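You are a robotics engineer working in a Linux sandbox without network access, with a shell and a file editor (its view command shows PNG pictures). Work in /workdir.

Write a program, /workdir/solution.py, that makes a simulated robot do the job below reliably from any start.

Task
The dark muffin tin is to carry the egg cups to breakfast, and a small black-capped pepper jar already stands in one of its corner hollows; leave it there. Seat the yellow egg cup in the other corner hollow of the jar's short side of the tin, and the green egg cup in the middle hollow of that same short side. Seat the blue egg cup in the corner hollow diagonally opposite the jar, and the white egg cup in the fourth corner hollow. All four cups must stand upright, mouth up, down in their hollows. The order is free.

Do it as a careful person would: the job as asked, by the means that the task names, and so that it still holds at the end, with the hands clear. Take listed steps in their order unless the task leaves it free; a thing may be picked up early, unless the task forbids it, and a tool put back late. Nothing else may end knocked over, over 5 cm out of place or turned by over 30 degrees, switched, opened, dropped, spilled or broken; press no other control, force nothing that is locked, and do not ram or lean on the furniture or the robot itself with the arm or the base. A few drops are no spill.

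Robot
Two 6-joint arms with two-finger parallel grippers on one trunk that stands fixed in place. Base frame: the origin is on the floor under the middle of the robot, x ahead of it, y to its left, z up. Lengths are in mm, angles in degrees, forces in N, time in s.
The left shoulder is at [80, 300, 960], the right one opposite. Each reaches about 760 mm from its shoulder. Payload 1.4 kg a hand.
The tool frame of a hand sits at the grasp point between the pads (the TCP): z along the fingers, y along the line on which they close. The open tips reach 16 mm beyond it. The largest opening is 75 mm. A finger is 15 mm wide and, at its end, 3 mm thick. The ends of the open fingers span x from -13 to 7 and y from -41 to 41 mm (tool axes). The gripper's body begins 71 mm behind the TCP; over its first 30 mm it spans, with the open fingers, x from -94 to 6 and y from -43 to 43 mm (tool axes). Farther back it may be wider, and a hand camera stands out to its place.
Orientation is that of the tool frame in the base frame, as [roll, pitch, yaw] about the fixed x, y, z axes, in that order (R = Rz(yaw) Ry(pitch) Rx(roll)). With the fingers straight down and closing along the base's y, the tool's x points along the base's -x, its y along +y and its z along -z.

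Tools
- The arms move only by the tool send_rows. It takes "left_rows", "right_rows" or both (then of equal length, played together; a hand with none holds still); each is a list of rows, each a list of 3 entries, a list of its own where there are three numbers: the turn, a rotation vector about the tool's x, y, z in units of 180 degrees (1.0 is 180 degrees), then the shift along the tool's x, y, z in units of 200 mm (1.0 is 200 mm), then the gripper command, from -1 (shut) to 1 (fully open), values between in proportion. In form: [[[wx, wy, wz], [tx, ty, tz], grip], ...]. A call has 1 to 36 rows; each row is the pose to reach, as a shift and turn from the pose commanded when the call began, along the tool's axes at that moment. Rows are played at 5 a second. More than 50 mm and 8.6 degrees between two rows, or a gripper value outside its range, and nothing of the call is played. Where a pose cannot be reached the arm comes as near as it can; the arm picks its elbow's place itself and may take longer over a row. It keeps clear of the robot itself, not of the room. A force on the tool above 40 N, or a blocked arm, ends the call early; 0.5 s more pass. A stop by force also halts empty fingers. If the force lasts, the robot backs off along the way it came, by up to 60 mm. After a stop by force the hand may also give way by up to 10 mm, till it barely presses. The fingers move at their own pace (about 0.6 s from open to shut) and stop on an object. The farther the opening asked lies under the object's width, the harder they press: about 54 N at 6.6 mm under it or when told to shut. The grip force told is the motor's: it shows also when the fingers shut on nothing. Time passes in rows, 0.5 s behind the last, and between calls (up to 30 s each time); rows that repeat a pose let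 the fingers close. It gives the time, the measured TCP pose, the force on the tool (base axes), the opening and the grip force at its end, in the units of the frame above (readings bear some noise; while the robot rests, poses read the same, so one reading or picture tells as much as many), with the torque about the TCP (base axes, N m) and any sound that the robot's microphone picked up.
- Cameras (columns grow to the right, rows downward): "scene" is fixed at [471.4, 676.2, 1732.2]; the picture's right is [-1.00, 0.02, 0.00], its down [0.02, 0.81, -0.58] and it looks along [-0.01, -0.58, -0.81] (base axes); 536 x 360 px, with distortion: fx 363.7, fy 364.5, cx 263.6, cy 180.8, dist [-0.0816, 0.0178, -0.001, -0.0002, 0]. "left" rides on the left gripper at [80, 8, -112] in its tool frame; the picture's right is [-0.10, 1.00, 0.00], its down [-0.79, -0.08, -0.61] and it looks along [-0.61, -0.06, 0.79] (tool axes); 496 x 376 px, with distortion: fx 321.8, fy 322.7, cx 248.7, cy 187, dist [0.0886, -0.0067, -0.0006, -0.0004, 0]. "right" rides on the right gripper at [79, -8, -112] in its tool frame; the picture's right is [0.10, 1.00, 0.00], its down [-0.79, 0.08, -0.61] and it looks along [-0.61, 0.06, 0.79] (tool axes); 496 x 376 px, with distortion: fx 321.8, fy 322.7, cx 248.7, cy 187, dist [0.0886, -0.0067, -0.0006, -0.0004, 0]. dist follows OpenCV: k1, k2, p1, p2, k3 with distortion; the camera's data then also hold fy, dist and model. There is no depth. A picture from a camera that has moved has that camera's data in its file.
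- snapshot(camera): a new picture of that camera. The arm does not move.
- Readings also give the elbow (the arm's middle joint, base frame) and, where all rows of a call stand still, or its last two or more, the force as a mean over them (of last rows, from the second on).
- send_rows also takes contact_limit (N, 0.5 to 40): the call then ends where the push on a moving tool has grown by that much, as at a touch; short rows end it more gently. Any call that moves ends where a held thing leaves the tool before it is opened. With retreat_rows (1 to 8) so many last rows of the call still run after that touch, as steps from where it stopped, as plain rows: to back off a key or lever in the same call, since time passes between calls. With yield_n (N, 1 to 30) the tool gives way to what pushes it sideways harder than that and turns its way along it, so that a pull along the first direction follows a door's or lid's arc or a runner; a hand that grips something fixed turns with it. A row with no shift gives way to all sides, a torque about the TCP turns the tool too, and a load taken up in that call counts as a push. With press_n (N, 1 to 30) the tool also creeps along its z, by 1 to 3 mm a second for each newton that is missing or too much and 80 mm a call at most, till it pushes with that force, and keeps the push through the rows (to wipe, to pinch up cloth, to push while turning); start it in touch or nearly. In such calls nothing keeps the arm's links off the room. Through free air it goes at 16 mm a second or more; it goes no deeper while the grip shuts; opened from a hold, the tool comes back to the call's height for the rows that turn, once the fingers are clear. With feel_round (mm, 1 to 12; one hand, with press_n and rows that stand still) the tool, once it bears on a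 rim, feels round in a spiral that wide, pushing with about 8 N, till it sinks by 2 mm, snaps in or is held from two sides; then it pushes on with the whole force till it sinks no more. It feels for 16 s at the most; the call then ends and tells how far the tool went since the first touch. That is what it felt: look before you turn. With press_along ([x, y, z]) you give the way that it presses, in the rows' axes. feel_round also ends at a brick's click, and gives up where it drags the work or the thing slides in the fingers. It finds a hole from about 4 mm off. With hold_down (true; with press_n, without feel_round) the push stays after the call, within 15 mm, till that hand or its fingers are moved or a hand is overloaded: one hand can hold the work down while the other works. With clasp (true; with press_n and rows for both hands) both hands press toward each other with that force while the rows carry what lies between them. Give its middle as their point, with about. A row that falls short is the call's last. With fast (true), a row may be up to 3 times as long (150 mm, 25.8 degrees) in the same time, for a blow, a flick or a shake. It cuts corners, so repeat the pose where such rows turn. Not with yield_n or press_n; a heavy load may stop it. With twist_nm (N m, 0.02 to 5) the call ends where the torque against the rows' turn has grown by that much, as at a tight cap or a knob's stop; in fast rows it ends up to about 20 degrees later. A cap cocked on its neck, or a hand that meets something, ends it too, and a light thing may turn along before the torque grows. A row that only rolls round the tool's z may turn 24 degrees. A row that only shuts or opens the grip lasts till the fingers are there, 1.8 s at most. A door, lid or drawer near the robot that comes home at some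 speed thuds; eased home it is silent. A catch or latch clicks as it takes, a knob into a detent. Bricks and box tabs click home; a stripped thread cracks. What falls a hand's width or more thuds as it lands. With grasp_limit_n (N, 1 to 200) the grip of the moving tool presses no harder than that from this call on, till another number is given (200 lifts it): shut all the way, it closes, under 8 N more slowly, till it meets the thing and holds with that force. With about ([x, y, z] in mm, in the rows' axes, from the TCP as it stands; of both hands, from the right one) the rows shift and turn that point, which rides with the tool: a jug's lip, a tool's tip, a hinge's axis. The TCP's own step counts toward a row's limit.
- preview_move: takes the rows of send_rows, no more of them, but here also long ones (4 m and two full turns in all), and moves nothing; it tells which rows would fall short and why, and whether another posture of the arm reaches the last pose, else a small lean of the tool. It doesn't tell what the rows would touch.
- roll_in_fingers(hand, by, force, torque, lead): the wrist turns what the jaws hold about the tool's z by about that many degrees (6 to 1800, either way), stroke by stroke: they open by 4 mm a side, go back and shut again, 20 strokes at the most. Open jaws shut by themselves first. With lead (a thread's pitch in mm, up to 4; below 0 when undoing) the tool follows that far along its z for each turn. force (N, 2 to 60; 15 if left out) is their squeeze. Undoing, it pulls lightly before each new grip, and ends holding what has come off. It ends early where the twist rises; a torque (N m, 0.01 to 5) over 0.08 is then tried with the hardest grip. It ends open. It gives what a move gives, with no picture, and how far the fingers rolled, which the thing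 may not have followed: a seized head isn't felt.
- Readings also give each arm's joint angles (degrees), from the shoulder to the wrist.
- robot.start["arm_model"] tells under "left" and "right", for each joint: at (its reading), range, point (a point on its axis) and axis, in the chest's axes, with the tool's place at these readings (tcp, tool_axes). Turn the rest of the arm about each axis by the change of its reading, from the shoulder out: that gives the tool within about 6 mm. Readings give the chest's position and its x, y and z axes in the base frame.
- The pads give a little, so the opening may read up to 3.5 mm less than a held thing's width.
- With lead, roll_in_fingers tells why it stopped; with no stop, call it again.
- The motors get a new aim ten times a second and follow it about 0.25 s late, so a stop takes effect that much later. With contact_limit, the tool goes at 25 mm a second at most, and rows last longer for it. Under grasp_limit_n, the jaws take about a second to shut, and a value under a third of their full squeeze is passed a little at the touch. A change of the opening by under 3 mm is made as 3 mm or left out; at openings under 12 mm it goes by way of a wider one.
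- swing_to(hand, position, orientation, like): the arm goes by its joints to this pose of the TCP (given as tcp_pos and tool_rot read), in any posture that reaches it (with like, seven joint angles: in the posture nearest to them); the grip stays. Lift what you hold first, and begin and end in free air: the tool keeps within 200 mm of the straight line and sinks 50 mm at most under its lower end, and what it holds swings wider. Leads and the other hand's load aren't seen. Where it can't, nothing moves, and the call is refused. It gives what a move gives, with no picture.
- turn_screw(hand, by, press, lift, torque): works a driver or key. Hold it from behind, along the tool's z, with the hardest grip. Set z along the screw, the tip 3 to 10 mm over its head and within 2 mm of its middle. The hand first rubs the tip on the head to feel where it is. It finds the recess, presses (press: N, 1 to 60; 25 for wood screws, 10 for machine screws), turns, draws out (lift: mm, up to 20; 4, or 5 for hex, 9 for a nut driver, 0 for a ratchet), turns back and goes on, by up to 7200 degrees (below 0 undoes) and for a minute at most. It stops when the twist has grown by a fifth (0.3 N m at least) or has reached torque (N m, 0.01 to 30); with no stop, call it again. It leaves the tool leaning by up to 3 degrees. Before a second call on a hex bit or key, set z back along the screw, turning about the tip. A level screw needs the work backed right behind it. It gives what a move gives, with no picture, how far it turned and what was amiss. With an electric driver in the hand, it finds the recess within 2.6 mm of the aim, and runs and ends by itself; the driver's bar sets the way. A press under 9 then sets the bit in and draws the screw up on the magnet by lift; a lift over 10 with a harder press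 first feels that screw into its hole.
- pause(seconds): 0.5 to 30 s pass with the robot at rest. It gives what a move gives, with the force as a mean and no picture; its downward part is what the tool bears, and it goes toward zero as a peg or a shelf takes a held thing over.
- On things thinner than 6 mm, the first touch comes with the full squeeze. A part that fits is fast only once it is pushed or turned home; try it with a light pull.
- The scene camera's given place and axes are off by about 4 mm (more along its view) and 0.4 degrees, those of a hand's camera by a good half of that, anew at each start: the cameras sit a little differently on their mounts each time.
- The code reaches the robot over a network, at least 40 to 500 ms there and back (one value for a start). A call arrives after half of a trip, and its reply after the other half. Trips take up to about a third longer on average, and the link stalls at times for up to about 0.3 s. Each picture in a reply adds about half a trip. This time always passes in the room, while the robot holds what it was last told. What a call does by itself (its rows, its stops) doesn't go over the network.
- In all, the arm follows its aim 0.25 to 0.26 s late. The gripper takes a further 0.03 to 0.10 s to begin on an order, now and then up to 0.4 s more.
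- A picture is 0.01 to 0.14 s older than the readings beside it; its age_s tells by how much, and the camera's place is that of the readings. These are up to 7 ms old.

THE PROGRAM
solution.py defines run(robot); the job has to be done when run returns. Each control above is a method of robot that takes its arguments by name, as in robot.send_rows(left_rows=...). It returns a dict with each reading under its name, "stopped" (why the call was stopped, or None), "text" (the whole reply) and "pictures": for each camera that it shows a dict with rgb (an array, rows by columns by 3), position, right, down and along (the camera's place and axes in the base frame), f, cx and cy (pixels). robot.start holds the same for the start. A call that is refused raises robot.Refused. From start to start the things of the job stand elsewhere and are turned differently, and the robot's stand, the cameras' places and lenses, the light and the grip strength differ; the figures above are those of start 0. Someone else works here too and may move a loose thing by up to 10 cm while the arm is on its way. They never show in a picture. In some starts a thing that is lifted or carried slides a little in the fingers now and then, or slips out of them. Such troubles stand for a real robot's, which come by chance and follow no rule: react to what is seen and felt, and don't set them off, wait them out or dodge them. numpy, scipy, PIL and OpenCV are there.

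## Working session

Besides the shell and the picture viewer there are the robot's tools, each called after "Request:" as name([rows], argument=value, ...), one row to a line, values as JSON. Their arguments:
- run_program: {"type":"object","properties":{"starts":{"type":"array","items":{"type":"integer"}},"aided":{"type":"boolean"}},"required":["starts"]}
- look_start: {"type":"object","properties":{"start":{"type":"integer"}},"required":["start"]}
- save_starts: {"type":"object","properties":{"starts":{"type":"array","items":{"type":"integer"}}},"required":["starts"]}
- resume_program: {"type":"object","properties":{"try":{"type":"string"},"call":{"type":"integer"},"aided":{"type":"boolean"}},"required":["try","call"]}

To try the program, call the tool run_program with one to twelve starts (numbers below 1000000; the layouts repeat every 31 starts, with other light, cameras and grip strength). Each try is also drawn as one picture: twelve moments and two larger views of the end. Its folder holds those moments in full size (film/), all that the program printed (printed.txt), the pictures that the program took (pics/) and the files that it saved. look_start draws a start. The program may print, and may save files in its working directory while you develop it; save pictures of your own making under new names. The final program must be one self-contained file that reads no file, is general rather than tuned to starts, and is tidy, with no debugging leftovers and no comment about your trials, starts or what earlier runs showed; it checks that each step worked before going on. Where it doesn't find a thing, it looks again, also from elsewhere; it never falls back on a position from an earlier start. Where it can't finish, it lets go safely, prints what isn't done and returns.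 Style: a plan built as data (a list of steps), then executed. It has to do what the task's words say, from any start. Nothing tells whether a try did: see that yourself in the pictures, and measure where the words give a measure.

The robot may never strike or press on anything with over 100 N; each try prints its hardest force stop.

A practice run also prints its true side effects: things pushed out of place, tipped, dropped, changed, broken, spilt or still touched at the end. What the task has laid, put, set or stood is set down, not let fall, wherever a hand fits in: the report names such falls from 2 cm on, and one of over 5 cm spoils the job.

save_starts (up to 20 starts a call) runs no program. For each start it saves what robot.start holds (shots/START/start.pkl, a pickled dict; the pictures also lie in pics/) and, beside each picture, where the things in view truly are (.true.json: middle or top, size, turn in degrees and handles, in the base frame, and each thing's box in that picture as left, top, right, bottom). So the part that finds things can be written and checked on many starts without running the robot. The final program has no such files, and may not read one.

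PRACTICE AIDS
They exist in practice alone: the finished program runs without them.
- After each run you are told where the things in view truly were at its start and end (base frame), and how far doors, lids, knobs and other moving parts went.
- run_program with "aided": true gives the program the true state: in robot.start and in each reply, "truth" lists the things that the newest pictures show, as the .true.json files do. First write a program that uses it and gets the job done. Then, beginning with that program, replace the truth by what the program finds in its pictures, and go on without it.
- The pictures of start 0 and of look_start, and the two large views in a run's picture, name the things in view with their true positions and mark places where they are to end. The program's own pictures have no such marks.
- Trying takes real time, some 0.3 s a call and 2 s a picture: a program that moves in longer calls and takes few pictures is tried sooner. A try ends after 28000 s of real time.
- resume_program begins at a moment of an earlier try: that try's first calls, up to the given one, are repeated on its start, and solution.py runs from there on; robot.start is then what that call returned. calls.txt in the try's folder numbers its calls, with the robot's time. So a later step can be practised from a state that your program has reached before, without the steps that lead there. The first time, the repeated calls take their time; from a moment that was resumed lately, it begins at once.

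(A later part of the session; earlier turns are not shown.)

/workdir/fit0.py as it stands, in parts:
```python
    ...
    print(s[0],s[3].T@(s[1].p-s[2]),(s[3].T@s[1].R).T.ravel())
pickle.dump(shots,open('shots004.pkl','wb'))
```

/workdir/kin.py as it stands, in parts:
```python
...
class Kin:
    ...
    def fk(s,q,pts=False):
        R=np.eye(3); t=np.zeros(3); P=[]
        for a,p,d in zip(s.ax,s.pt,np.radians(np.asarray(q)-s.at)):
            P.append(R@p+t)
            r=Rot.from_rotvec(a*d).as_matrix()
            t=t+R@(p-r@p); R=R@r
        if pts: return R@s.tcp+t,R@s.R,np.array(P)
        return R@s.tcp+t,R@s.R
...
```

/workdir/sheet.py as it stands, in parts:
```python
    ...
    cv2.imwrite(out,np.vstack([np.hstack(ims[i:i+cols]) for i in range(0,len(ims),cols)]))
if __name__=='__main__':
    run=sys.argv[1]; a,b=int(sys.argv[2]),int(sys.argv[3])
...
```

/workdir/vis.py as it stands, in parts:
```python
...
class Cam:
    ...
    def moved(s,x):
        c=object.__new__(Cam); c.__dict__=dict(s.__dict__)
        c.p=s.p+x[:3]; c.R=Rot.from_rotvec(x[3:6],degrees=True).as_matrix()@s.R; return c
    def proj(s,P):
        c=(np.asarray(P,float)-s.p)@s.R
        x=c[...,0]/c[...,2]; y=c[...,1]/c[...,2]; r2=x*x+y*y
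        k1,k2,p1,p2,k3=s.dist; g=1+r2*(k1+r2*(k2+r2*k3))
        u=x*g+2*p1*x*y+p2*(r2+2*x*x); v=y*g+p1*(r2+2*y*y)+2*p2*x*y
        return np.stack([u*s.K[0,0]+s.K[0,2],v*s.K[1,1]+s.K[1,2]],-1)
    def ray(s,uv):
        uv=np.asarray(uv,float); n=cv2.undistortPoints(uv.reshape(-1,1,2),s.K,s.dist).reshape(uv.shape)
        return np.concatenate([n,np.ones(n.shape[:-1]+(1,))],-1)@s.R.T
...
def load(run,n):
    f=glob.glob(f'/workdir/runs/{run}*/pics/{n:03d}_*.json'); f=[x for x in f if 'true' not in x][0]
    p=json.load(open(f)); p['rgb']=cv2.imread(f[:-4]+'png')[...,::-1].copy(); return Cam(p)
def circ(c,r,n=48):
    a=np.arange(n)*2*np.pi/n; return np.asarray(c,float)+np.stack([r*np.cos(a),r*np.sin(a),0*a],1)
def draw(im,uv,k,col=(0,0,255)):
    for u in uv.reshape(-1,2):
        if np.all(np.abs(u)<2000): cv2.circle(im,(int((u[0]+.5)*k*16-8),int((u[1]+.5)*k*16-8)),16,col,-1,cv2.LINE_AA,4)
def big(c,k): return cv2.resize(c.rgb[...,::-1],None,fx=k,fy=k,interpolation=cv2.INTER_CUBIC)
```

View /workdir/view/z.png

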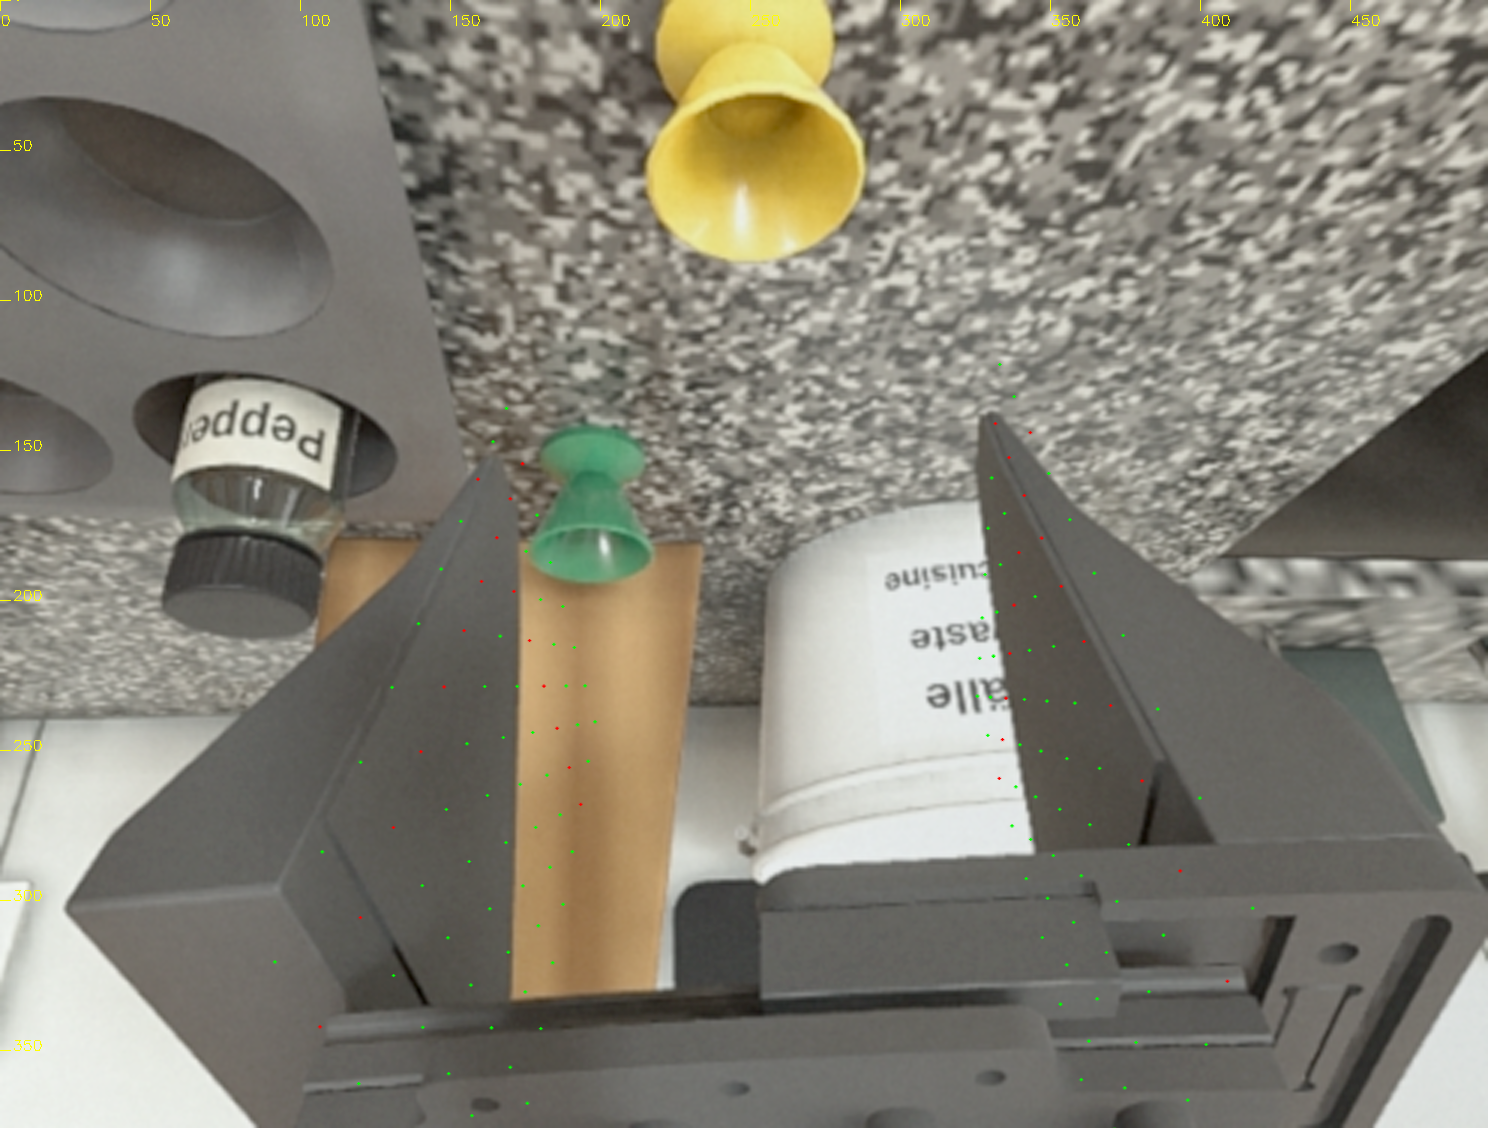

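```bash
cd /workdir; cat > fit1.py <<'E'
from vis import *
from scipy.optimize import least_squares
from scipy.ndimage import map_coordinates, gaussian_filter
sh=pickle.load(open('shots004.pkl','rb'))
s=sh[6]; c=s[1]
def back(uv,y):
    d=c.ray(np.array(uv,float))@s[3]; o=s[3].T@(c.p-s[2]); return o+d*(y-o[1])/d[1]
for uv in [(165,151),(171,165),(173,230),(171,333),(157,160),(110,272),(93,295)]: print(uv,back(uv,-37.5))
for uv in [(330,137),(326,150),(333,215),(345,285),(386,253),(405,280)]: print(uv,back(uv,37.5))
def gmask(cam,tcp,R,w=75):
    m=np.zeros(cam.rgb.shape[:2],np.uint8)
    for sg in (-1,1):
        P=np.array([[8,w/2-2,19],[-6,w/2-2,19],[8,w/2+6,19],[10,w/2-2,-60],[10,w/2+22,-50],[-50,w/2-2,-60],[10,w/2+22,-70],[10,w/2+10,-8]])*[1,sg,1]
        cv2.fillConvexPoly(m,cv2.convexHull(cam.proj(tcp+P@R.T).astype(np.int32)),1)
    m[275:]=1
    return m
def bodypose(cam,tcp,x):
    r=Rot.from_rotvec(x[3:6],degrees=True).as_matrix()
    c=cam.moved(np.zeros(6)); c.R=r@cam.R; c.p=tcp+x[:3]+r@(cam.p-tcp); return c
H=np.array([[560+83*i,60+80*j,928.] for i in(-1,0,1) for j in range(4)])
a=np.arange(72)*2*np.pi/72; U=np.stack([np.cos(a),np.sin(a),0*a],1)
def fit(cam,tcp,R,freer=False):
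    g=gaussian_filter(np.log(cam.rgb.astype(float).mean(2)+10),.8)
    gy,gx=np.gradient(g); m=gmask(cam,tcp,R)
    def geo(x):
        c=bodypose(cam,tcp,x); r=x[6]
        P=H[:,None]+r*U; uv=c.proj(P); t=np.roll(uv,-1,1)-np.roll(uv,1,1); n=np.stack([t[...,1],-t[...,0]],-1); n/=np.linalg.norm(n,axis=-1,keepdims=True)
        n*=np.sign(((c.proj(H[:,None]+(r+1)*U)-uv)*n).sum(-1))[...,None]
        z=((P-c.p)@c.R)[...,2]
        ok=(z>40)&(uv[...,0]>3)&(uv[...,0]<492)&(uv[...,1]>3)&(uv[...,1]<372)&(np.linalg.norm(((P-c.p)@c.R)[...,:2],axis=-1)<z*1.1)
        ok[ok]=m[uv[ok][:,1].astype(int),uv[ok][:,0].astype(int)]==0
        return uv,n,ok
    def resp(uv,n):
        return map_coordinates(gx,[uv[...,1],uv[...,0]],order=1)*n[...,0]+map_coordinates(gy,[uv[...,1],uv[...,0]],order=1)*n[...,1]
    x=np.r_[np.zeros(6),34]; sig=np.array([6,6,6,3,3,3,1 if freer else .01])
    x0=x.copy()
    for w in (18,12,8,5,3,3,2):
        uv,n,ok=geo(x); o=np.arange(-w,w+.1,.5)
        if ok.sum()<30: return None
        e=resp(uv[ok][:,None]+o[:,None]*n[ok][:,None],n[ok][:,None])
        e=np.minimum(e,.03)+.01*e
        e=e*np.exp(-.5*(o/w)**2)
        k=e.argmax(1); tg=uv[ok]+o[k][:,None]*n[ok]; wt=np.clip(e.max(1)/.02,0,1)
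        def f(x): return ((bodypose(cam,tcp,x).proj((H[:,None]+x[6]*U)[ok])-tg)*n[ok]).sum(1)*wt
        sc=max(w/4,.6)
        def ff(x):
            r=f(x)/sc; return np.r_[np.sign(r)*np.sqrt(np.log1p(r*r)),(x-x0)/sig]
        r=least_squares(ff,x); x=r.x
    cov=np.linalg.inv(r.jac.T@r.jac)
    return x,np.sqrt(np.diag(cov)),np.mean(np.abs(f(x))<1),ok.sum(),geo(x)
if __name__=='__main__':
  out=[];res={}
  for i,s in enumerate(sh):
    r=fit(s[1],s[2],s[3],True)
    if r is None: continue
    print(i,s[0],s[2],r[0],'sd',r[1][:6].round(1),round(r[2],2),r[3],np.round(s[4]))
    res[i]=r[0]
    im=big(s[1],1); draw(im,r[4][0][r[4][2]],1); im[gmask(s[1],s[2],s[3])>0]//=2; im=im[::-1,::-1].copy(); cv2.putText(im,str(i),(5,20),0,.7,(0,255,255),2); out.append(im)
  pickle.dump(res,open('res004.pkl','wb'))
  while len(out)%4: out.append(out[0]*0)
  cv2.imwrite('view/z.png',np.vstack([np.hstack(out[i:i+4])[90:] for i in range(0,len(out),4)]))
E
python3 fit1.py
```

```text
(165, 151) [  7.96 -37.5    9.82]
(171, 165) [ -0.93 -37.5   12.04]
(173, 230) [-21.6 -37.5  -9.5]
(171, 333) [-46.3  -37.5  -43.18]
(157, 160) [ 10.99 -37.5   -2.11]
(110, 272) [ 10.8 -37.5 -57. ]
(93, 295) [ 13.49 -37.5  -65.69]
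(330, 137) [ 0.17 37.5  23.21]
(326, 150) [-11.17  37.5   30.15]
(333, 215) [-34.01  37.5    5.94]
(345, 285) [-49.48  37.5  -23.41]
(386, 253) [  5.71  37.5  -52.35]
(405, 280) [  9.32  37.5  -63.73]
0 left [ 394.9  231.  1059.6] [-4.58  3.82  4.74  1.12 -0.48 -1.96 35.23] sd [0.1 0.2 0.2 0.  0.  0. ] 1.0 673 [12.  9.  0. 76. 75. 90.  0.]
1 left [ 445.1  201.9 1019.5] [-5.08  3.93  4.78  1.41 -0.56 -1.8  35.24] sd [0.1 0.1 0.1 0.  0.  0. ] 1.0 689 [14. 18.  0. 75. 65. 90.  0.]
2 left [ 474.6  299.7 1000.5] [-5.65  2.29  5.09  1.   -0.33 -2.22 35.22] sd [0.1 0.1 0.1 0.  0.  0. ] 0.99 546 [ 0. 23.  0. 72. 65. 90. -0.]
3 left [478.3 299.8 972.6] [-5.79  2.    5.15  1.04 -0.3  -2.2  35.13] sd [0.1 0.1 0.1 0.  0.  0. ] 0.99 444 [ 0. 23.  0. 78. 58. 90. -0.]
4 left [ 556.8  299.4 1011.6] [-7.06  1.84  3.89  1.57 -0.04 -1.96 35.07] sd [0.2 0.1 0.1 0.  0.1 0. ] 0.99 332 [ 0. 29.  0. 65. 52. 90.  0.]
5 left [560.  299.4 974.4] [-7.03  2.16  3.74  1.51 -0.14 -1.94 34.99] sd [0.1 0.1 0.1 0.  0.  0. ] 0.98 332 [ 0. 29.  0. 74. 43. 90.  0.]
6 left [ 499.5  418.7 1031.1] [-6.29  0.03  1.51  0.87 -0.64 -2.03 35.02] sd [0.3 0.4 0.7 0.1 0.1 0.1] 0.98 165 [-15.  30.   0.  56.  69.  90.   0.]
7 left [510.3 423.2 995.2] [-5.42 -0.13  2.03  0.5  -0.5  -2.16 35.12] sd [0.4 0.4 0.7 0.2 0.1 0.1] 0.94 125 [-15.  34.   0.  57.  66.  90.   0.]
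8 left [515.7 429.  975.7] [-0.98  2.55  1.59 -0.36  0.57 -3.55 35.44] sd [2.7 1.3 2.7 0.3 0.4 0.3] 0.95 80 [-16.  35.   0.  60.  62.  90.   0.]
9 left [515.9 429.  997.2] [-10.13  -7.61  -2.11   2.96  -2.98   0.87  34.46] sd [2.8 1.3 2.3 0.3 0.4 0.2] 0.93 84 [-16.  19.   0.  85.  37.  90.   0.]
12 left [ 601.   381.2 1018.7] [-1.83  1.6  -2.89  0.92  0.6  -0.35 33.88] sd [4.5 2.7 2.5 0.6 0.3 2.5] 0.95 43 [-8. 27.  0. 74. 29. 90.  0.]
13 left [ 519.   141.4 1020.8] [-5.39  4.99  2.58  2.1  -0.69 -1.57 35.03] sd [0.1 0.1 0.1 0.  0.  0. ] 1.0 410 [19. 20.  0. 78. 41. 90. -0.]
14 left [598.3  89.2 982.6] [-5.56  6.14  1.15  2.43 -0.82 -1.14 34.89] sd [0.1 0.1 0.1 0.  0.  0.1] 1.0 217 [21. 35.  0. 70. 25. 90.  0.]
15 left [ 400.2  349.4 1054.7] [-5.91  2.34  5.5   0.73 -0.03 -2.21 35.3 ] sd [0.2 0.2 0.3 0.  0.1 0. ] 0.97 453 [-8. 10.  0. 76. 74. 90.  0.]
16 right [ 398.2 -153.8 1060.7] [ 3.37 -1.84  2.7   1.23  1.07 -1.95 34.82] sd [0.5 0.6 0.7 0.1 0.1 0.1] 0.94 434 [23. 10.  0. 75. 70. 90.  0.]
17 right [ 480.5  -61.7 1003.9] [-2.67  0.04  0.59  0.9   0.44 -2.94 34.85] sd [0.2 0.3 0.2 0.  0.  0. ] 1.0 409 [30. 36.  0. 52. 66. 90.  0.]
18 right [ 579.8  -69.4 1007.5] [-2.91  1.95  0.62  1.69  1.11 -1.74 34.71] sd [0.7 0.5 0.5 0.1 0.1 0.1] 1.0 244 [24. 37.  0. 59. 39. 90.  0.]
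19 right [ 478.1   60.8 1006.5] [-3.67 -0.89 -0.61  1.08  1.01 -2.35 34.85] sd [0.1 0.1 0.1 0.  0.  0. ] 1.0 753 [41. 37.  0. 56. 46. 90.  0.]
20 right [ 401.7 -248.2 1058. ] [13.27 -8.23  5.84  2.12  2.37 -0.28 35.6 ] sd [3.1 3.  3.  0.2 0.2 0.3] 0.96 146 [ 9.  5.  0. 82. 68. 90.  1.]
```

View /workdir/view/z.png

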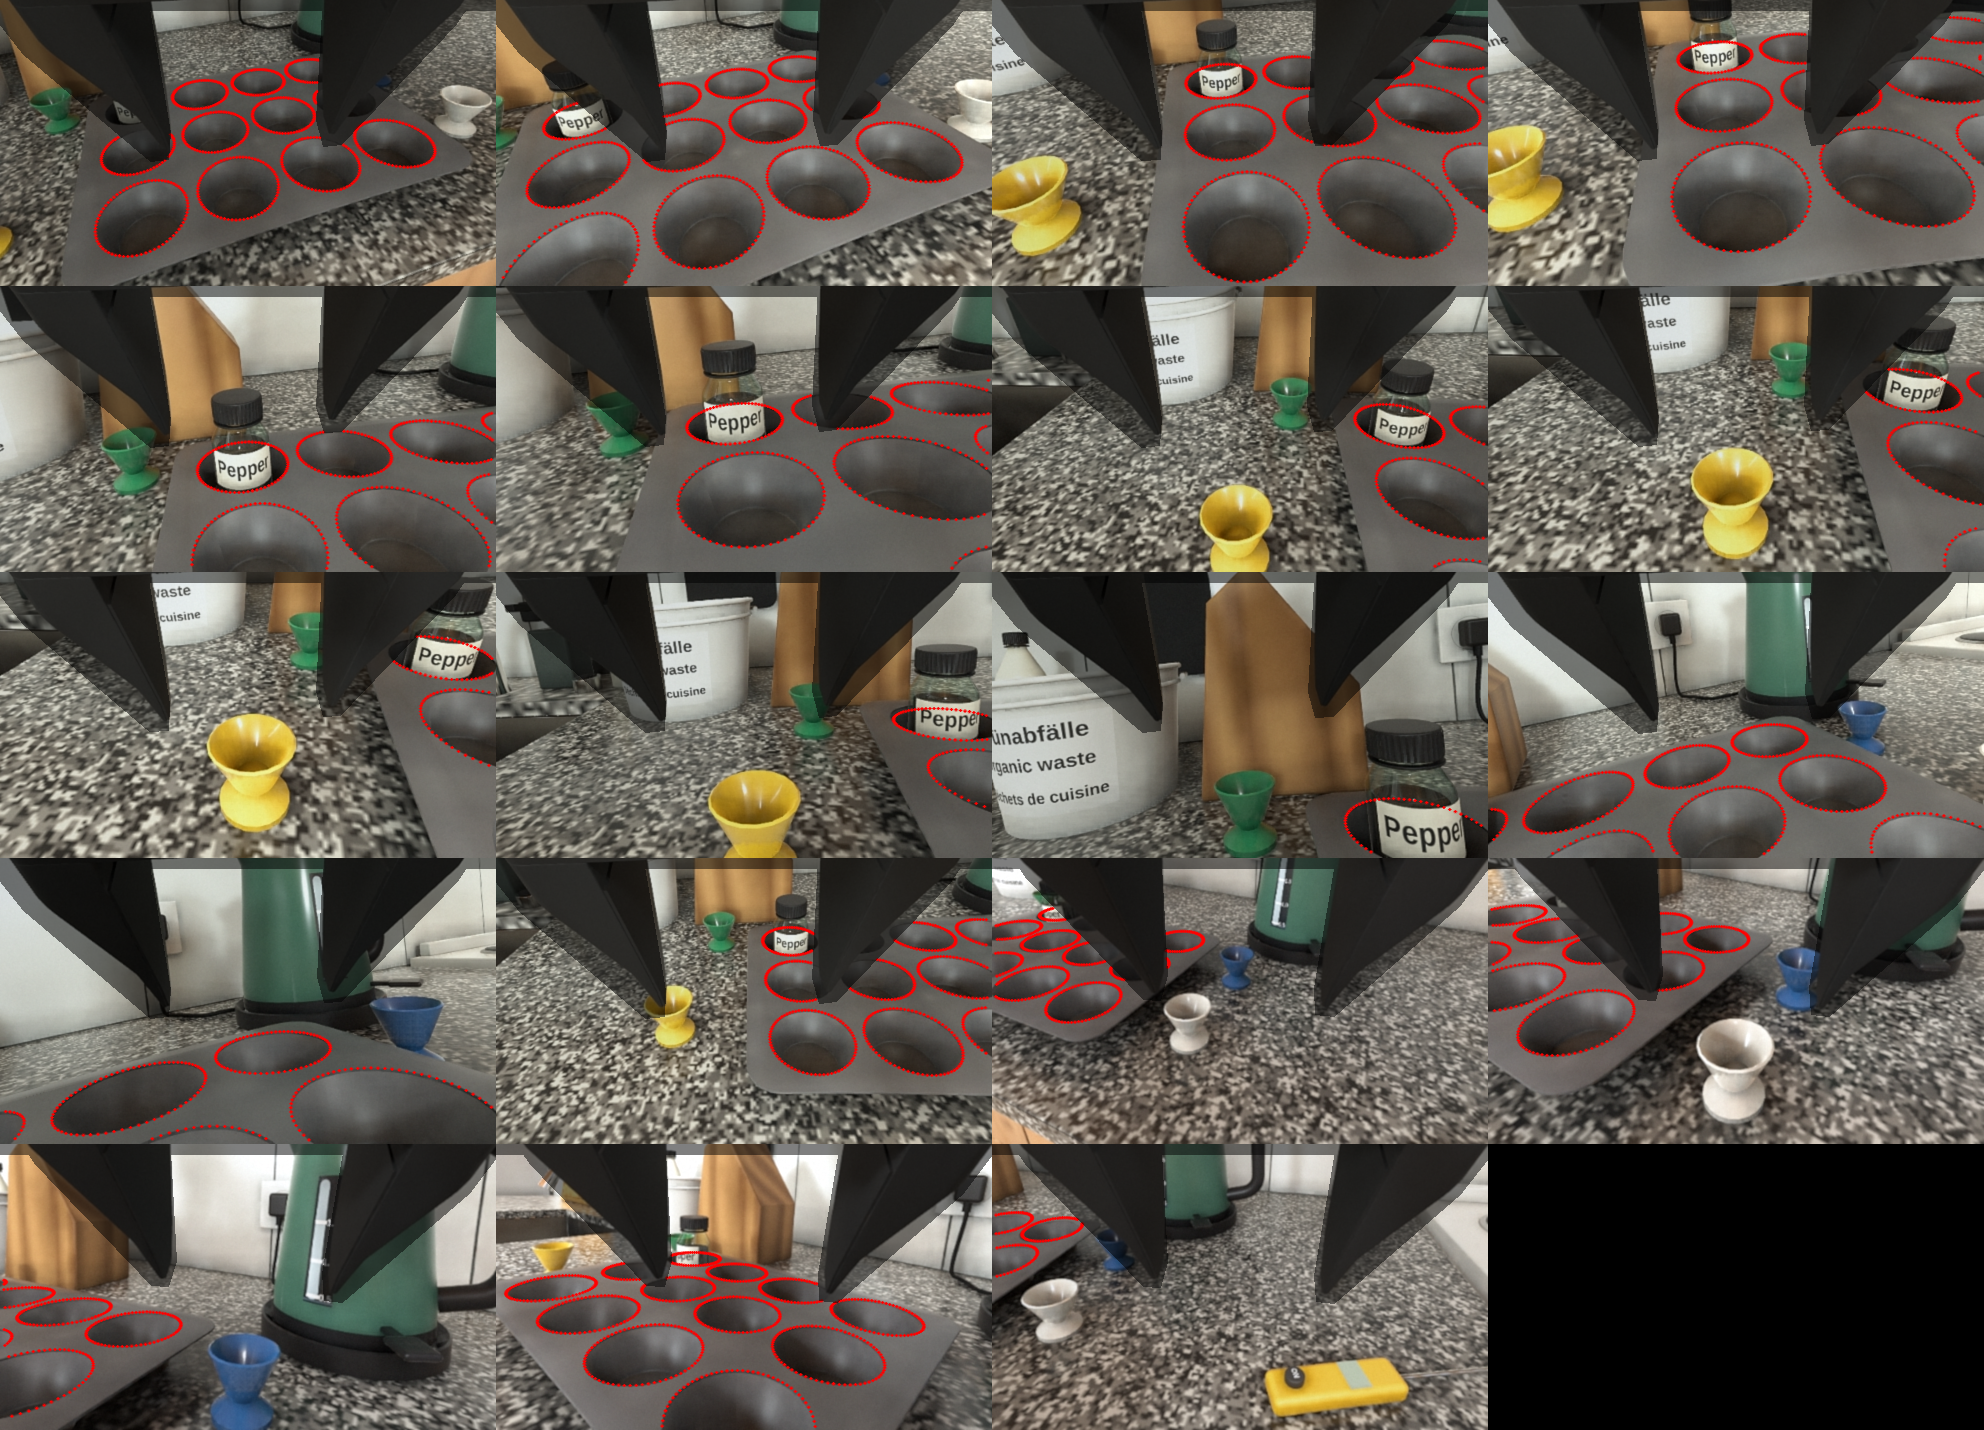

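```bash
cd /workdir; cat > fit2.py <<'E'
from fit1 import *
res=pickle.load(open('res004.pkl','rb'))
cups={'y':([520,430],-79),'g':([693,395],-11),'w':([503,-50],-158),'b':([630,-43],-53)}
def ring(c,yaw,z,a,b,n=32):
    t=np.arange(n)*2*np.pi/n; r=Rot.from_euler('z',yaw,degrees=True).as_matrix()
    return np.r_[c,895+z]+np.stack([a*np.cos(t),b*np.sin(t),0*t],1)@r.T
out=[]
for i,k in ((6,'y'),(7,'y'),(8,'y'),(2,'y'),(4,'g'),(5,'g'),(11,'g'),(17,'w'),(18,'b'),(14,'b')):
    s=sh[i]; x=res[i] if i not in (8,11) else (res[7] if i==8 else np.array([-7,1,2,1.5,-.3,-1.8,0]))
    c=bodypose(s[1],s[2],x); p,yaw=cups[k]
    im=big(c,5)
    draw(im,c.proj(ring(p,yaw,44,23,20)),5,(0,0,255)); draw(im,c.proj(ring(p,yaw,0,19,19)),5,(255,0,255)); draw(im,c.proj(ring(p,yaw,3,19,19)),5,(255,255,0))
    u=(c.proj(np.r_[p,917])*5).astype(int); im=cv2.copyMakeBorder(im,400,400,400,400,0)
    out.append(cv2.resize(im[u[1]+100:u[1]+700,u[0]+150:u[0]+650][::-1,::-1],None,fx=.8,fy=.8,interpolation=cv2.INTER_AREA))
cv2.imwrite('view/z.png',np.vstack([np.hstack(out[:5]),np.hstack(out[5:])]))
E
python3 fit2.py >/dev/null
```

```text
(no output)
```

View /workdir/view/z.png

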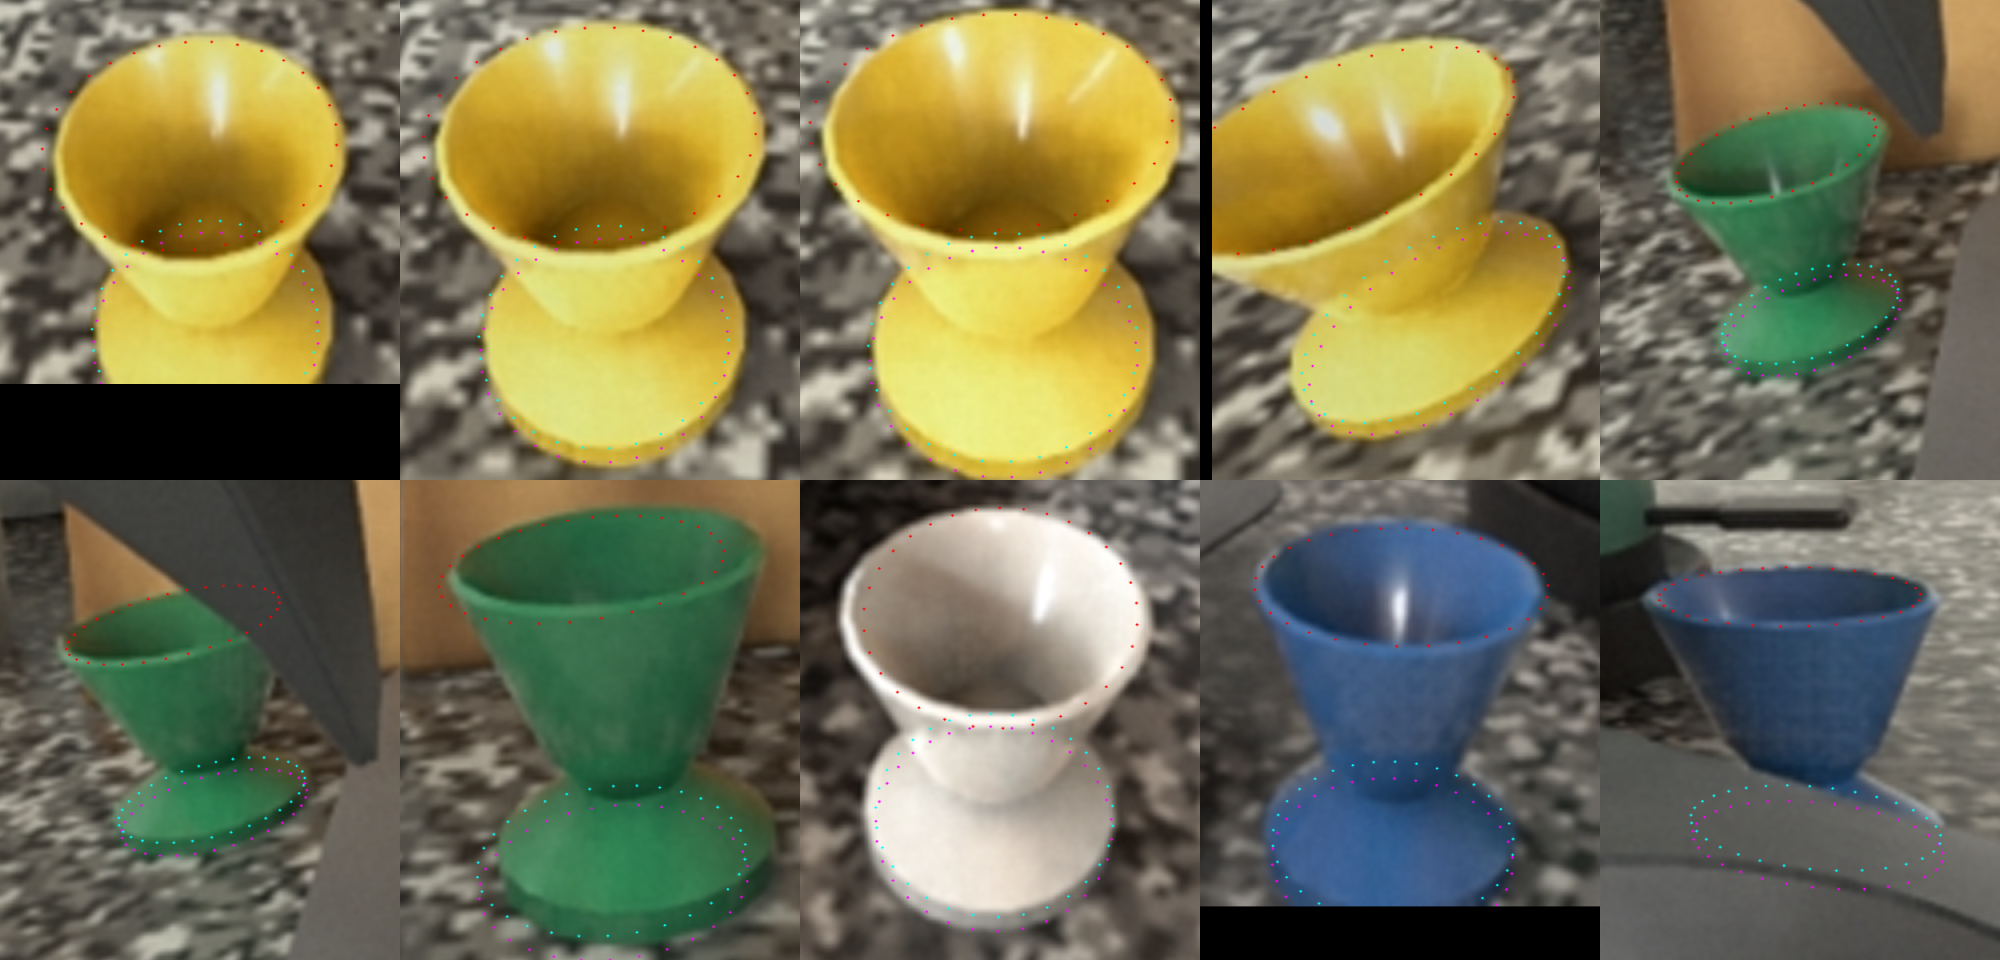

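```bash
cd /workdir; cat > fit3.py <<'E'
import io,contextlib
with contextlib.redirect_stdout(io.StringIO()): from fit1 import *
from kin import Kin
res=pickle.load(open('res004.pkl','rb'))
d=pickle.load(open('shots/0/start.pkl','rb'))
k=Kin(d['arm_model']['left'])
ids=[0,1,2,3,4,5,6,7,13,14,15]
def pred(i,x):
    s=sh[i]; q=np.delete(s[4],2)
    p0,R0=k.fk(q); p1,R1=k.fk(q+x[:6]); r=R1@R0.T
    return np.r_[p1-p0+R1@x[6:9]+x[12:15],np.degrees(Rot.from_matrix(r).as_rotvec())+R1@x[9:12]]
for sig in ([3]*6+[2]*3+[.3]*3+[.1]*3,[3]*6+[10]*3+[3]*3+[.1]*3,[3]*6+[10]*3+[3]*3+[5]*3):
  f=lambda x: np.r_[np.concatenate([(pred(i,x)-res[i][:6])/[.5,.5,.5,.15,.15,.15] for i in ids]),x/sig]
  r=least_squares(f,np.zeros(15)); print(r.x, r.cost)
  print(np.array([pred(i,r.x)-res[i][:6] for i in ids]))
print('fk check',np.array([k.fk(np.delete(sh[i][4],2))[0]-sh[i][2] for i in ids]).round(1).tolist())
E
python3 fit3.py
cat > fit4.py <<'E'
import io,contextlib
with contextlib.redirect_stdout(io.StringIO()): from fit1 import *
res=pickle.load(open('res004.pkl','rb'))
cups={'y':[520,430],'g':[693,395],'w':[503,-50],'b':[630,-43]}
def cupness(rgb,k):
    r,g,b=np.moveaxis(rgb.astype(float),2,0); s=r+g+b+30
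    v={'y':(np.minimum(r,g)-b)/s,'g':(g-r)/s,'b':(b-r)/s}[k]
    return v
def sil(c,p,P,shape,K=4):
    m=np.zeros((shape[0]*K,shape[1]*K),np.uint8)
    prof=[(0,P[0]),(P[1],P[0]),(P[2],P[3]),(P[4],P[5]),(P[7]-1.2,P[6]),(P[7],P[6]-.4)]
    rings=[c.proj(circ([p[0],p[1],895+z],r,40)) for z,r in prof]
    for a,b in zip(rings,rings[1:]):
        cv2.fillConvexPoly(m,cv2.convexHull(((np.vstack([a,b])+.5)*K*16-8).astype(np.int32)),255,cv2.LINE_8,4)
    return cv2.resize(m,shape[::-1],interpolation=cv2.INTER_AREA)/255.
V=[(6,'y'),(7,'y'),(2,'y'),(3,'y'),(4,'g'),(18,'b'),(11,'g'),(10,'g')]
D=[]
for i,k in V:
    s=sh[i]; x=res[i] if i in res else np.array([-7,1,2,1.5,-.3,-1.8,0]); c=bodypose(s[1],s[2],x)
    v=cupness(c.rgb,k); m0=sil(c,cups[k],[20,4,12,7,16,10,22,44],v.shape)
    fg=np.median(v[m0>.99]); bg=0.02 if k=='y' else -.02
    roi=cv2.dilate((m0>0).astype(np.uint8),np.ones((21,21)))>0
    t=np.clip((v-bg)/(fg-bg),0,1); t=np.clip((t-.45)*3+.5,0,1)
    D.append((c,k,t,roi))
def f(x):
    return np.concatenate([(cv2.GaussianBlur(sil(c.moved(np.r_[x[8+3*j:11+3*j],0,0,0]),cups[k],x[:8],t.shape),(0,0),.8)-t)[roi] for j,(c,k,t,roi) in enumerate(D)]+[x[8:]*np.repeat([3,3,3,3,3,3,.3,.3],3)])
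x=np.r_[20,4,12,7,16,10,22,44,np.zeros(3*len(D))]
for it in range(8):
    r=f(x); J=np.stack([(f(x+.3*e)-f(x-.3*e))/.6 for e in np.eye(len(x))],1); x=x-np.linalg.solve(J.T@J+3*np.eye(len(x)),J.T@r)
print(x[:8]); print(x[8:].reshape(-1,3))
E
python3 fit4.py
```

```text
[-0.22  0.09 -0.14  0.22  0.04 -2.52  3.31 -1.48 -6.16 -0.1  -0.41  0.05  0.01  0.    0.  ] 108.43428297665768
[[-0.49 -0.72 -0.05 -0.2   0.04 -0.19]
 [ 0.08 -0.35 -0.36 -0.42  0.06 -0.31]
 [ 0.05  0.02 -0.51 -0.01  0.09  0.07]
 [ 0.21  0.31 -0.59 -0.04  0.07  0.05]
 [ 0.5   0.79 -0.99 -0.01 -0.2   0.13]
 [ 0.5   0.48 -0.84  0.06 -0.09  0.11]
 [-0.19  0.74  2.44  0.36  0.73 -0.02]
 [-0.89  0.98  2.19  0.64  0.57  0.06]
 [-0.18 -0.32 -0.35 -0.51 -0.11 -0.08]
 [ 0.04 -0.85 -0.2  -0.61 -0.14 -0.21]
 [ 0.14 -1.17 -0.75  0.26 -0.05  0.04]]
[-0.26  0.18 -0.19  0.35  0.32 -1.14  2.83 -1.39 -6.53  0.19 -0.61  1.45  0.01  0.   -0.  ] 100.5643892665672
[[-0.41 -0.81  0.12 -0.2   0.03 -0.19]
 [ 0.11 -0.39 -0.27 -0.43  0.05 -0.31]
 [ 0.08 -0.01 -0.45 -0.01  0.09  0.07]
 [ 0.22  0.28 -0.52 -0.04  0.06  0.05]
 [ 0.43  0.81 -1.06  0.   -0.21  0.13]
 [ 0.4   0.51 -0.91  0.06 -0.1   0.11]
 [-0.18  0.74  2.43  0.37  0.72 -0.02]
 [-0.9   0.98  2.17  0.64  0.56  0.06]
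 [-0.27 -0.28 -0.42 -0.51 -0.12 -0.08]
 [-0.11 -0.72 -0.44 -0.6  -0.15 -0.21]
 [ 0.25 -1.23 -0.59  0.26 -0.06  0.04]]
[-0.23  0.12 -0.35  0.56  0.33 -1.14  2.9  -1.59 -6.95  0.19 -0.61  1.44  0.7   0.32 -1.36] 99.81708845022351
[[-0.54 -0.63  0.06 -0.2   0.03 -0.19]
 [ 0.08 -0.23 -0.26 -0.43  0.05 -0.31]
 [ 0.17 -0.02 -0.41 -0.01  0.09  0.07]
 [ 0.41  0.27 -0.47 -0.04  0.06  0.05]
 [ 0.42  0.77 -1.07 -0.   -0.21  0.13]
 [ 0.53  0.47 -0.9   0.06 -0.1   0.11]
 [-0.15  0.53  2.44  0.37  0.72 -0.02]
 [-0.75  0.79  2.23  0.64  0.56  0.06]
 [-0.33 -0.07 -0.49 -0.51 -0.12 -0.08]
 [-0.09 -0.55 -0.5  -0.61 -0.15 -0.21]
 [ 0.24 -1.32 -0.63  0.26 -0.06  0.04]]
fk check [[0.1, 0.4, -0.1], [0.3, 0.1, 0.3], [0.4, -0.1, 0.0], [-0.1, 0.5, -0.0], [-0.1, -0.3, 0.1], [0.1, -0.3, -0.1], [0.2, -0.4, -0.3], [0.2, 0.2, -0.2], [0.6, 0.2, 0.4], [-0.0, 0.1, -0.0], [0.1, 0.0, 0.1]]
[20.    2.68 11.28  6.15 14.78  9.82 22.46 43.99]
[[ 0.25  1.54 -0.09]
 [-0.02  1.6   0.12]
 [ 0.13 -0.02 -0.44]
 [ 0.12 -0.   -0.56]
 [-0.11 -0.43  0.47]
 [-0.35 -0.68 -0.29]
 [-4.92  3.17  0.65]
 [-5.06  3.41  0.47]]
```

```bash
cd /workdir; cat > fing.py <<'E'
from vis import *
out=[]
for side in ('left','right'):
  row=[]
  for i in (0,1,2,3,6,7,12,15,21,27):
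    d=pickle.load(open(f'shots/{i}/start.pkl','rb'))
    c=Cam(d['pictures'][side]); R=Rot.from_euler('xyz',d[side+'_tool_rot'],degrees=True).as_matrix(); p=np.array(d[side+'_tcp_pos'])
    im=big(c,3)
    for sg in (-1,1): draw(im,c.proj(p+R@np.array([4,sg*37.5,16])),3)
    row.append(np.hstack([im[350:620,420:570],im[350:620,940:1090]]))
  out+= [np.hstack(row[:5]),np.hstack(row[5:])]
cv2.imwrite('view/z.png',np.vstack(out))
E
python3 fing.py
```

```text
(no output)
```

View /workdir/view/z.png

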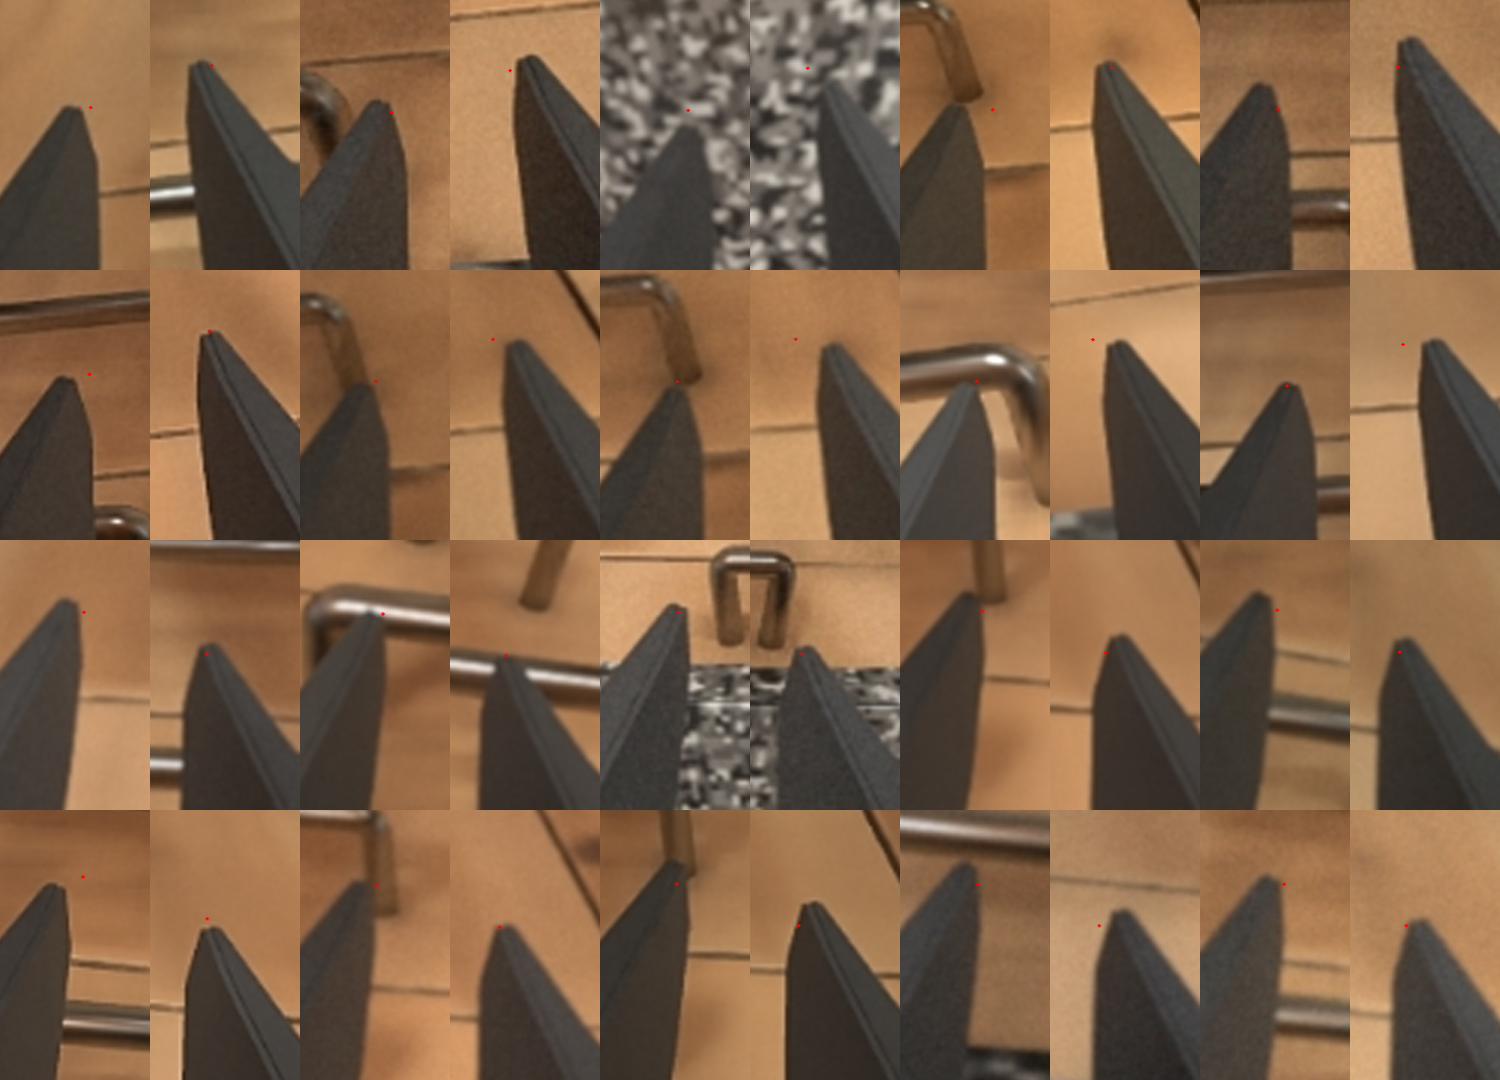

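```bash
cd /workdir; cat > fing2.py <<'E'
from vis import *
from scipy.ndimage import map_coordinates, gaussian_filter
# mean finger mask in the nominal left-camera view (right camera mirrored), aligned per finger
tips=[];M=[]
for side in ('left','right'):
  for i in range(31):
    d=pickle.load(open(f'shots/{i}/start.pkl','rb'))
    c=Cam(d['pictures'][side]); R=Rot.from_euler('xyz',d[side+'_tool_rot'],degrees=True).as_matrix(); p=np.array(d[side+'_tcp_pos'])
    rgb=gaussian_filter(c.rgb.astype(float),(.7,.7,0)); w=np.clip(((rgb[...,0]-rgb[...,2])-12)/50,0,1)
    if w[100:130,150:350].mean()<.6: continue
    # resample on planes: inner plane y=+-37.5 and near plane x=7
    row=[]
    for sg in (-1,1):
        X,Z=np.meshgrid(np.arange(-60,25,.25),np.arange(-60,35,.25))
        uv=c.proj(p+np.stack([X,X*0+sg*d[side+'_gripper_width']/2,Z],-1)@R.T); a=map_coordinates(w,[uv[...,1],uv[...,0]],order=1)
        uv=c.proj(p+np.stack([X*0+7,sg*(X+85),Z],-1)@R.T); b=map_coordinates(w,[uv[...,1],uv[...,0]],order=1)
        M.append(np.hstack([a,b]))
M=np.array(M); print(M.shape); m=np.median(M,0)
im=cv2.cvtColor((m*255).astype(np.uint8),cv2.COLOR_GRAY2BGR)
cv2.imwrite('view/z.png',cv2.resize(im,None,fx=1.5,fy=1.5))
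for z in (18,17,16,15,14,13,12,10,8,6,4,2,0,-5,-10,-15,-20,-25,-30,-40):
    r=m[int((z+60)*4)]; a=np.where(r[:340]<.5)[0]; b=np.where(r[340:]<.5)[0]
    print(z,'inner x',(a.min()/4-60,a.max()/4-60) if len(a) else None,'outer y',(b.min()/4+25,b.max()/4+25) if len(b) else None)
E
python3 fing2.py | sed 's/np.float64//g'
```

```text
(122, 380, 680)
18 inner x None outer y ((106.75), (109.75))
17 inner x None outer y ((106.25), (109.75))
16 inner x None outer y ((105.5), (109.75))
15 inner x None outer y ((104.75), (109.75))
14 inner x None outer y ((104.0), (109.75))
13 inner x ((-1.25), (4.5)) outer y ((103.5), (109.75))
12 inner x ((-3.75), (5.75)) outer y ((103.0), (109.75))
10 inner x ((-6.25), (7.5)) outer y ((37.0), (109.75))
8 inner x ((-8.75), (8.75)) outer y ((36.25), (109.75))
6 inner x ((-12.0), (9.5)) outer y ((35.5), (109.75))
4 inner x ((-60.0), (10.25)) outer y ((34.75), (109.75))
2 inner x ((-60.0), (11.25)) outer y ((34.25), (109.75))
0 inner x ((-60.0), (12.0)) outer y ((33.5), (109.75))
-5 inner x ((-60.0), (13.5)) outer y ((32.25), (109.75))
-10 inner x ((-60.0), (14.25)) outer y ((31.5), (109.75))
-15 inner x ((-60.0), (15.25)) outer y ((30.25), (109.75))
-20 inner x ((-60.0), (16.5)) outer y ((29.0), (109.75))
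-25 inner x ((-60.0), (17.25)) outer y ((28.5), (109.75))
-30 inner x ((-60.0), (19.0)) outer y ((27.5), (109.75))
-40 inner x ((-60.0), (22.5)) outer y ((25.0), (109.75))
```

```bash
cd /workdir; cat >> fing2.py <<'E'
print('----')
# per-picture edges with the background side known to be wood
pts={}
for side in ('left','right'):
  for i in range(31):
    d=pickle.load(open(f'shots/{i}/start.pkl','rb'))
    c=Cam(d['pictures'][side]); R=Rot.from_euler('xyz',d[side+'_tool_rot'],degrees=True).as_matrix(); p=np.array(d[side+'_tcp_pos'])
    rgb=gaussian_filter(c.rgb.astype(float),(.7,.7,0)); w=(rgb[...,0]-rgb[...,2])
    for sg in (-1,1):
        for z in (12,10,8,6,3,0,-5,-10,-15,-20,-30):
            for kind,t in (('in',np.arange(-60,10,.1)),('out',np.arange(30,80,.1))):
                P=np.stack([t,t*0+sg*37.5,t*0+z],1) if kind=='in' else np.stack([t*0+7,sg*t,t*0+z],1)
                uv=c.proj(p+P@R.T); a=map_coordinates(w,[uv[:,1],uv[:,0]],order=1)
                k=np.argmin(np.abs(t-((3 if z>5 else 0) if kind=='in' else 39)))
                if a[k]>25: pts.setdefault((kind,z),[]).append(np.nan); continue
                seq=a[k::-1] if kind=='in' else a[k:]
                j=np.argmax(seq>40)
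                if j>0: pts.setdefault((kind,z),[]).append(t[k-j] if kind=='in' else t[k+j])
for k in sorted(pts): v=np.array(pts[k]); print(k,len(v),np.isnan(v).sum(),np.nanpercentile(v,[25,50,75]))
E
python3 fing2.py | sed -n '/----/,$p'
```

```text
----
('in', -30) 1 0 [-20.8 -20.8 -20.8]
('in', -20) 49 0 [-28.3 -25.5 -22.1]
('in', -15) 82 2 [-28.12 -24.65 -21.67]
('in', -10) 98 3 [-28.05 -22.   -18.1 ]
('in', -5) 104 7 [-26.  -18.9 -14.9]
('in', 0) 113 16 [-22.8 -16.7 -13.4]
('in', 3) 116 23 [-21.6 -15.7 -11.7]
('in', 6) 119 25 [-19.32 -13.3   -9.3 ]
('in', 8) 119 32 [-18.65 -12.2   -7.75]
('in', 10) 121 45 [-17.25 -11.1   -7.47]
('in', 12) 121 65 [-17.27 -12.7   -8.22]
('out', -30) 116 0 [49.65 51.05 53.13]
('out', -20) 116 0 [45.85 47.6  50.13]
('out', -15) 116 0 [43.5  45.   47.08]
('out', -10) 117 2 [42.3  43.7  45.25]
('out', -5) 121 8 [42.  43.  44.7]
('out', 0) 120 16 [41.3  42.2  43.73]
('out', 3) 121 28 [41.1 41.9 43.3]
('out', 6) 121 36 [40.8 41.6 42.9]
('out', 8) 121 46 [40.45 41.3  42.5 ]
('out', 10) 121 67 [40.33 41.45 42.58]
('out', 12) 121 85 [40.8 41.6 42.3]
```

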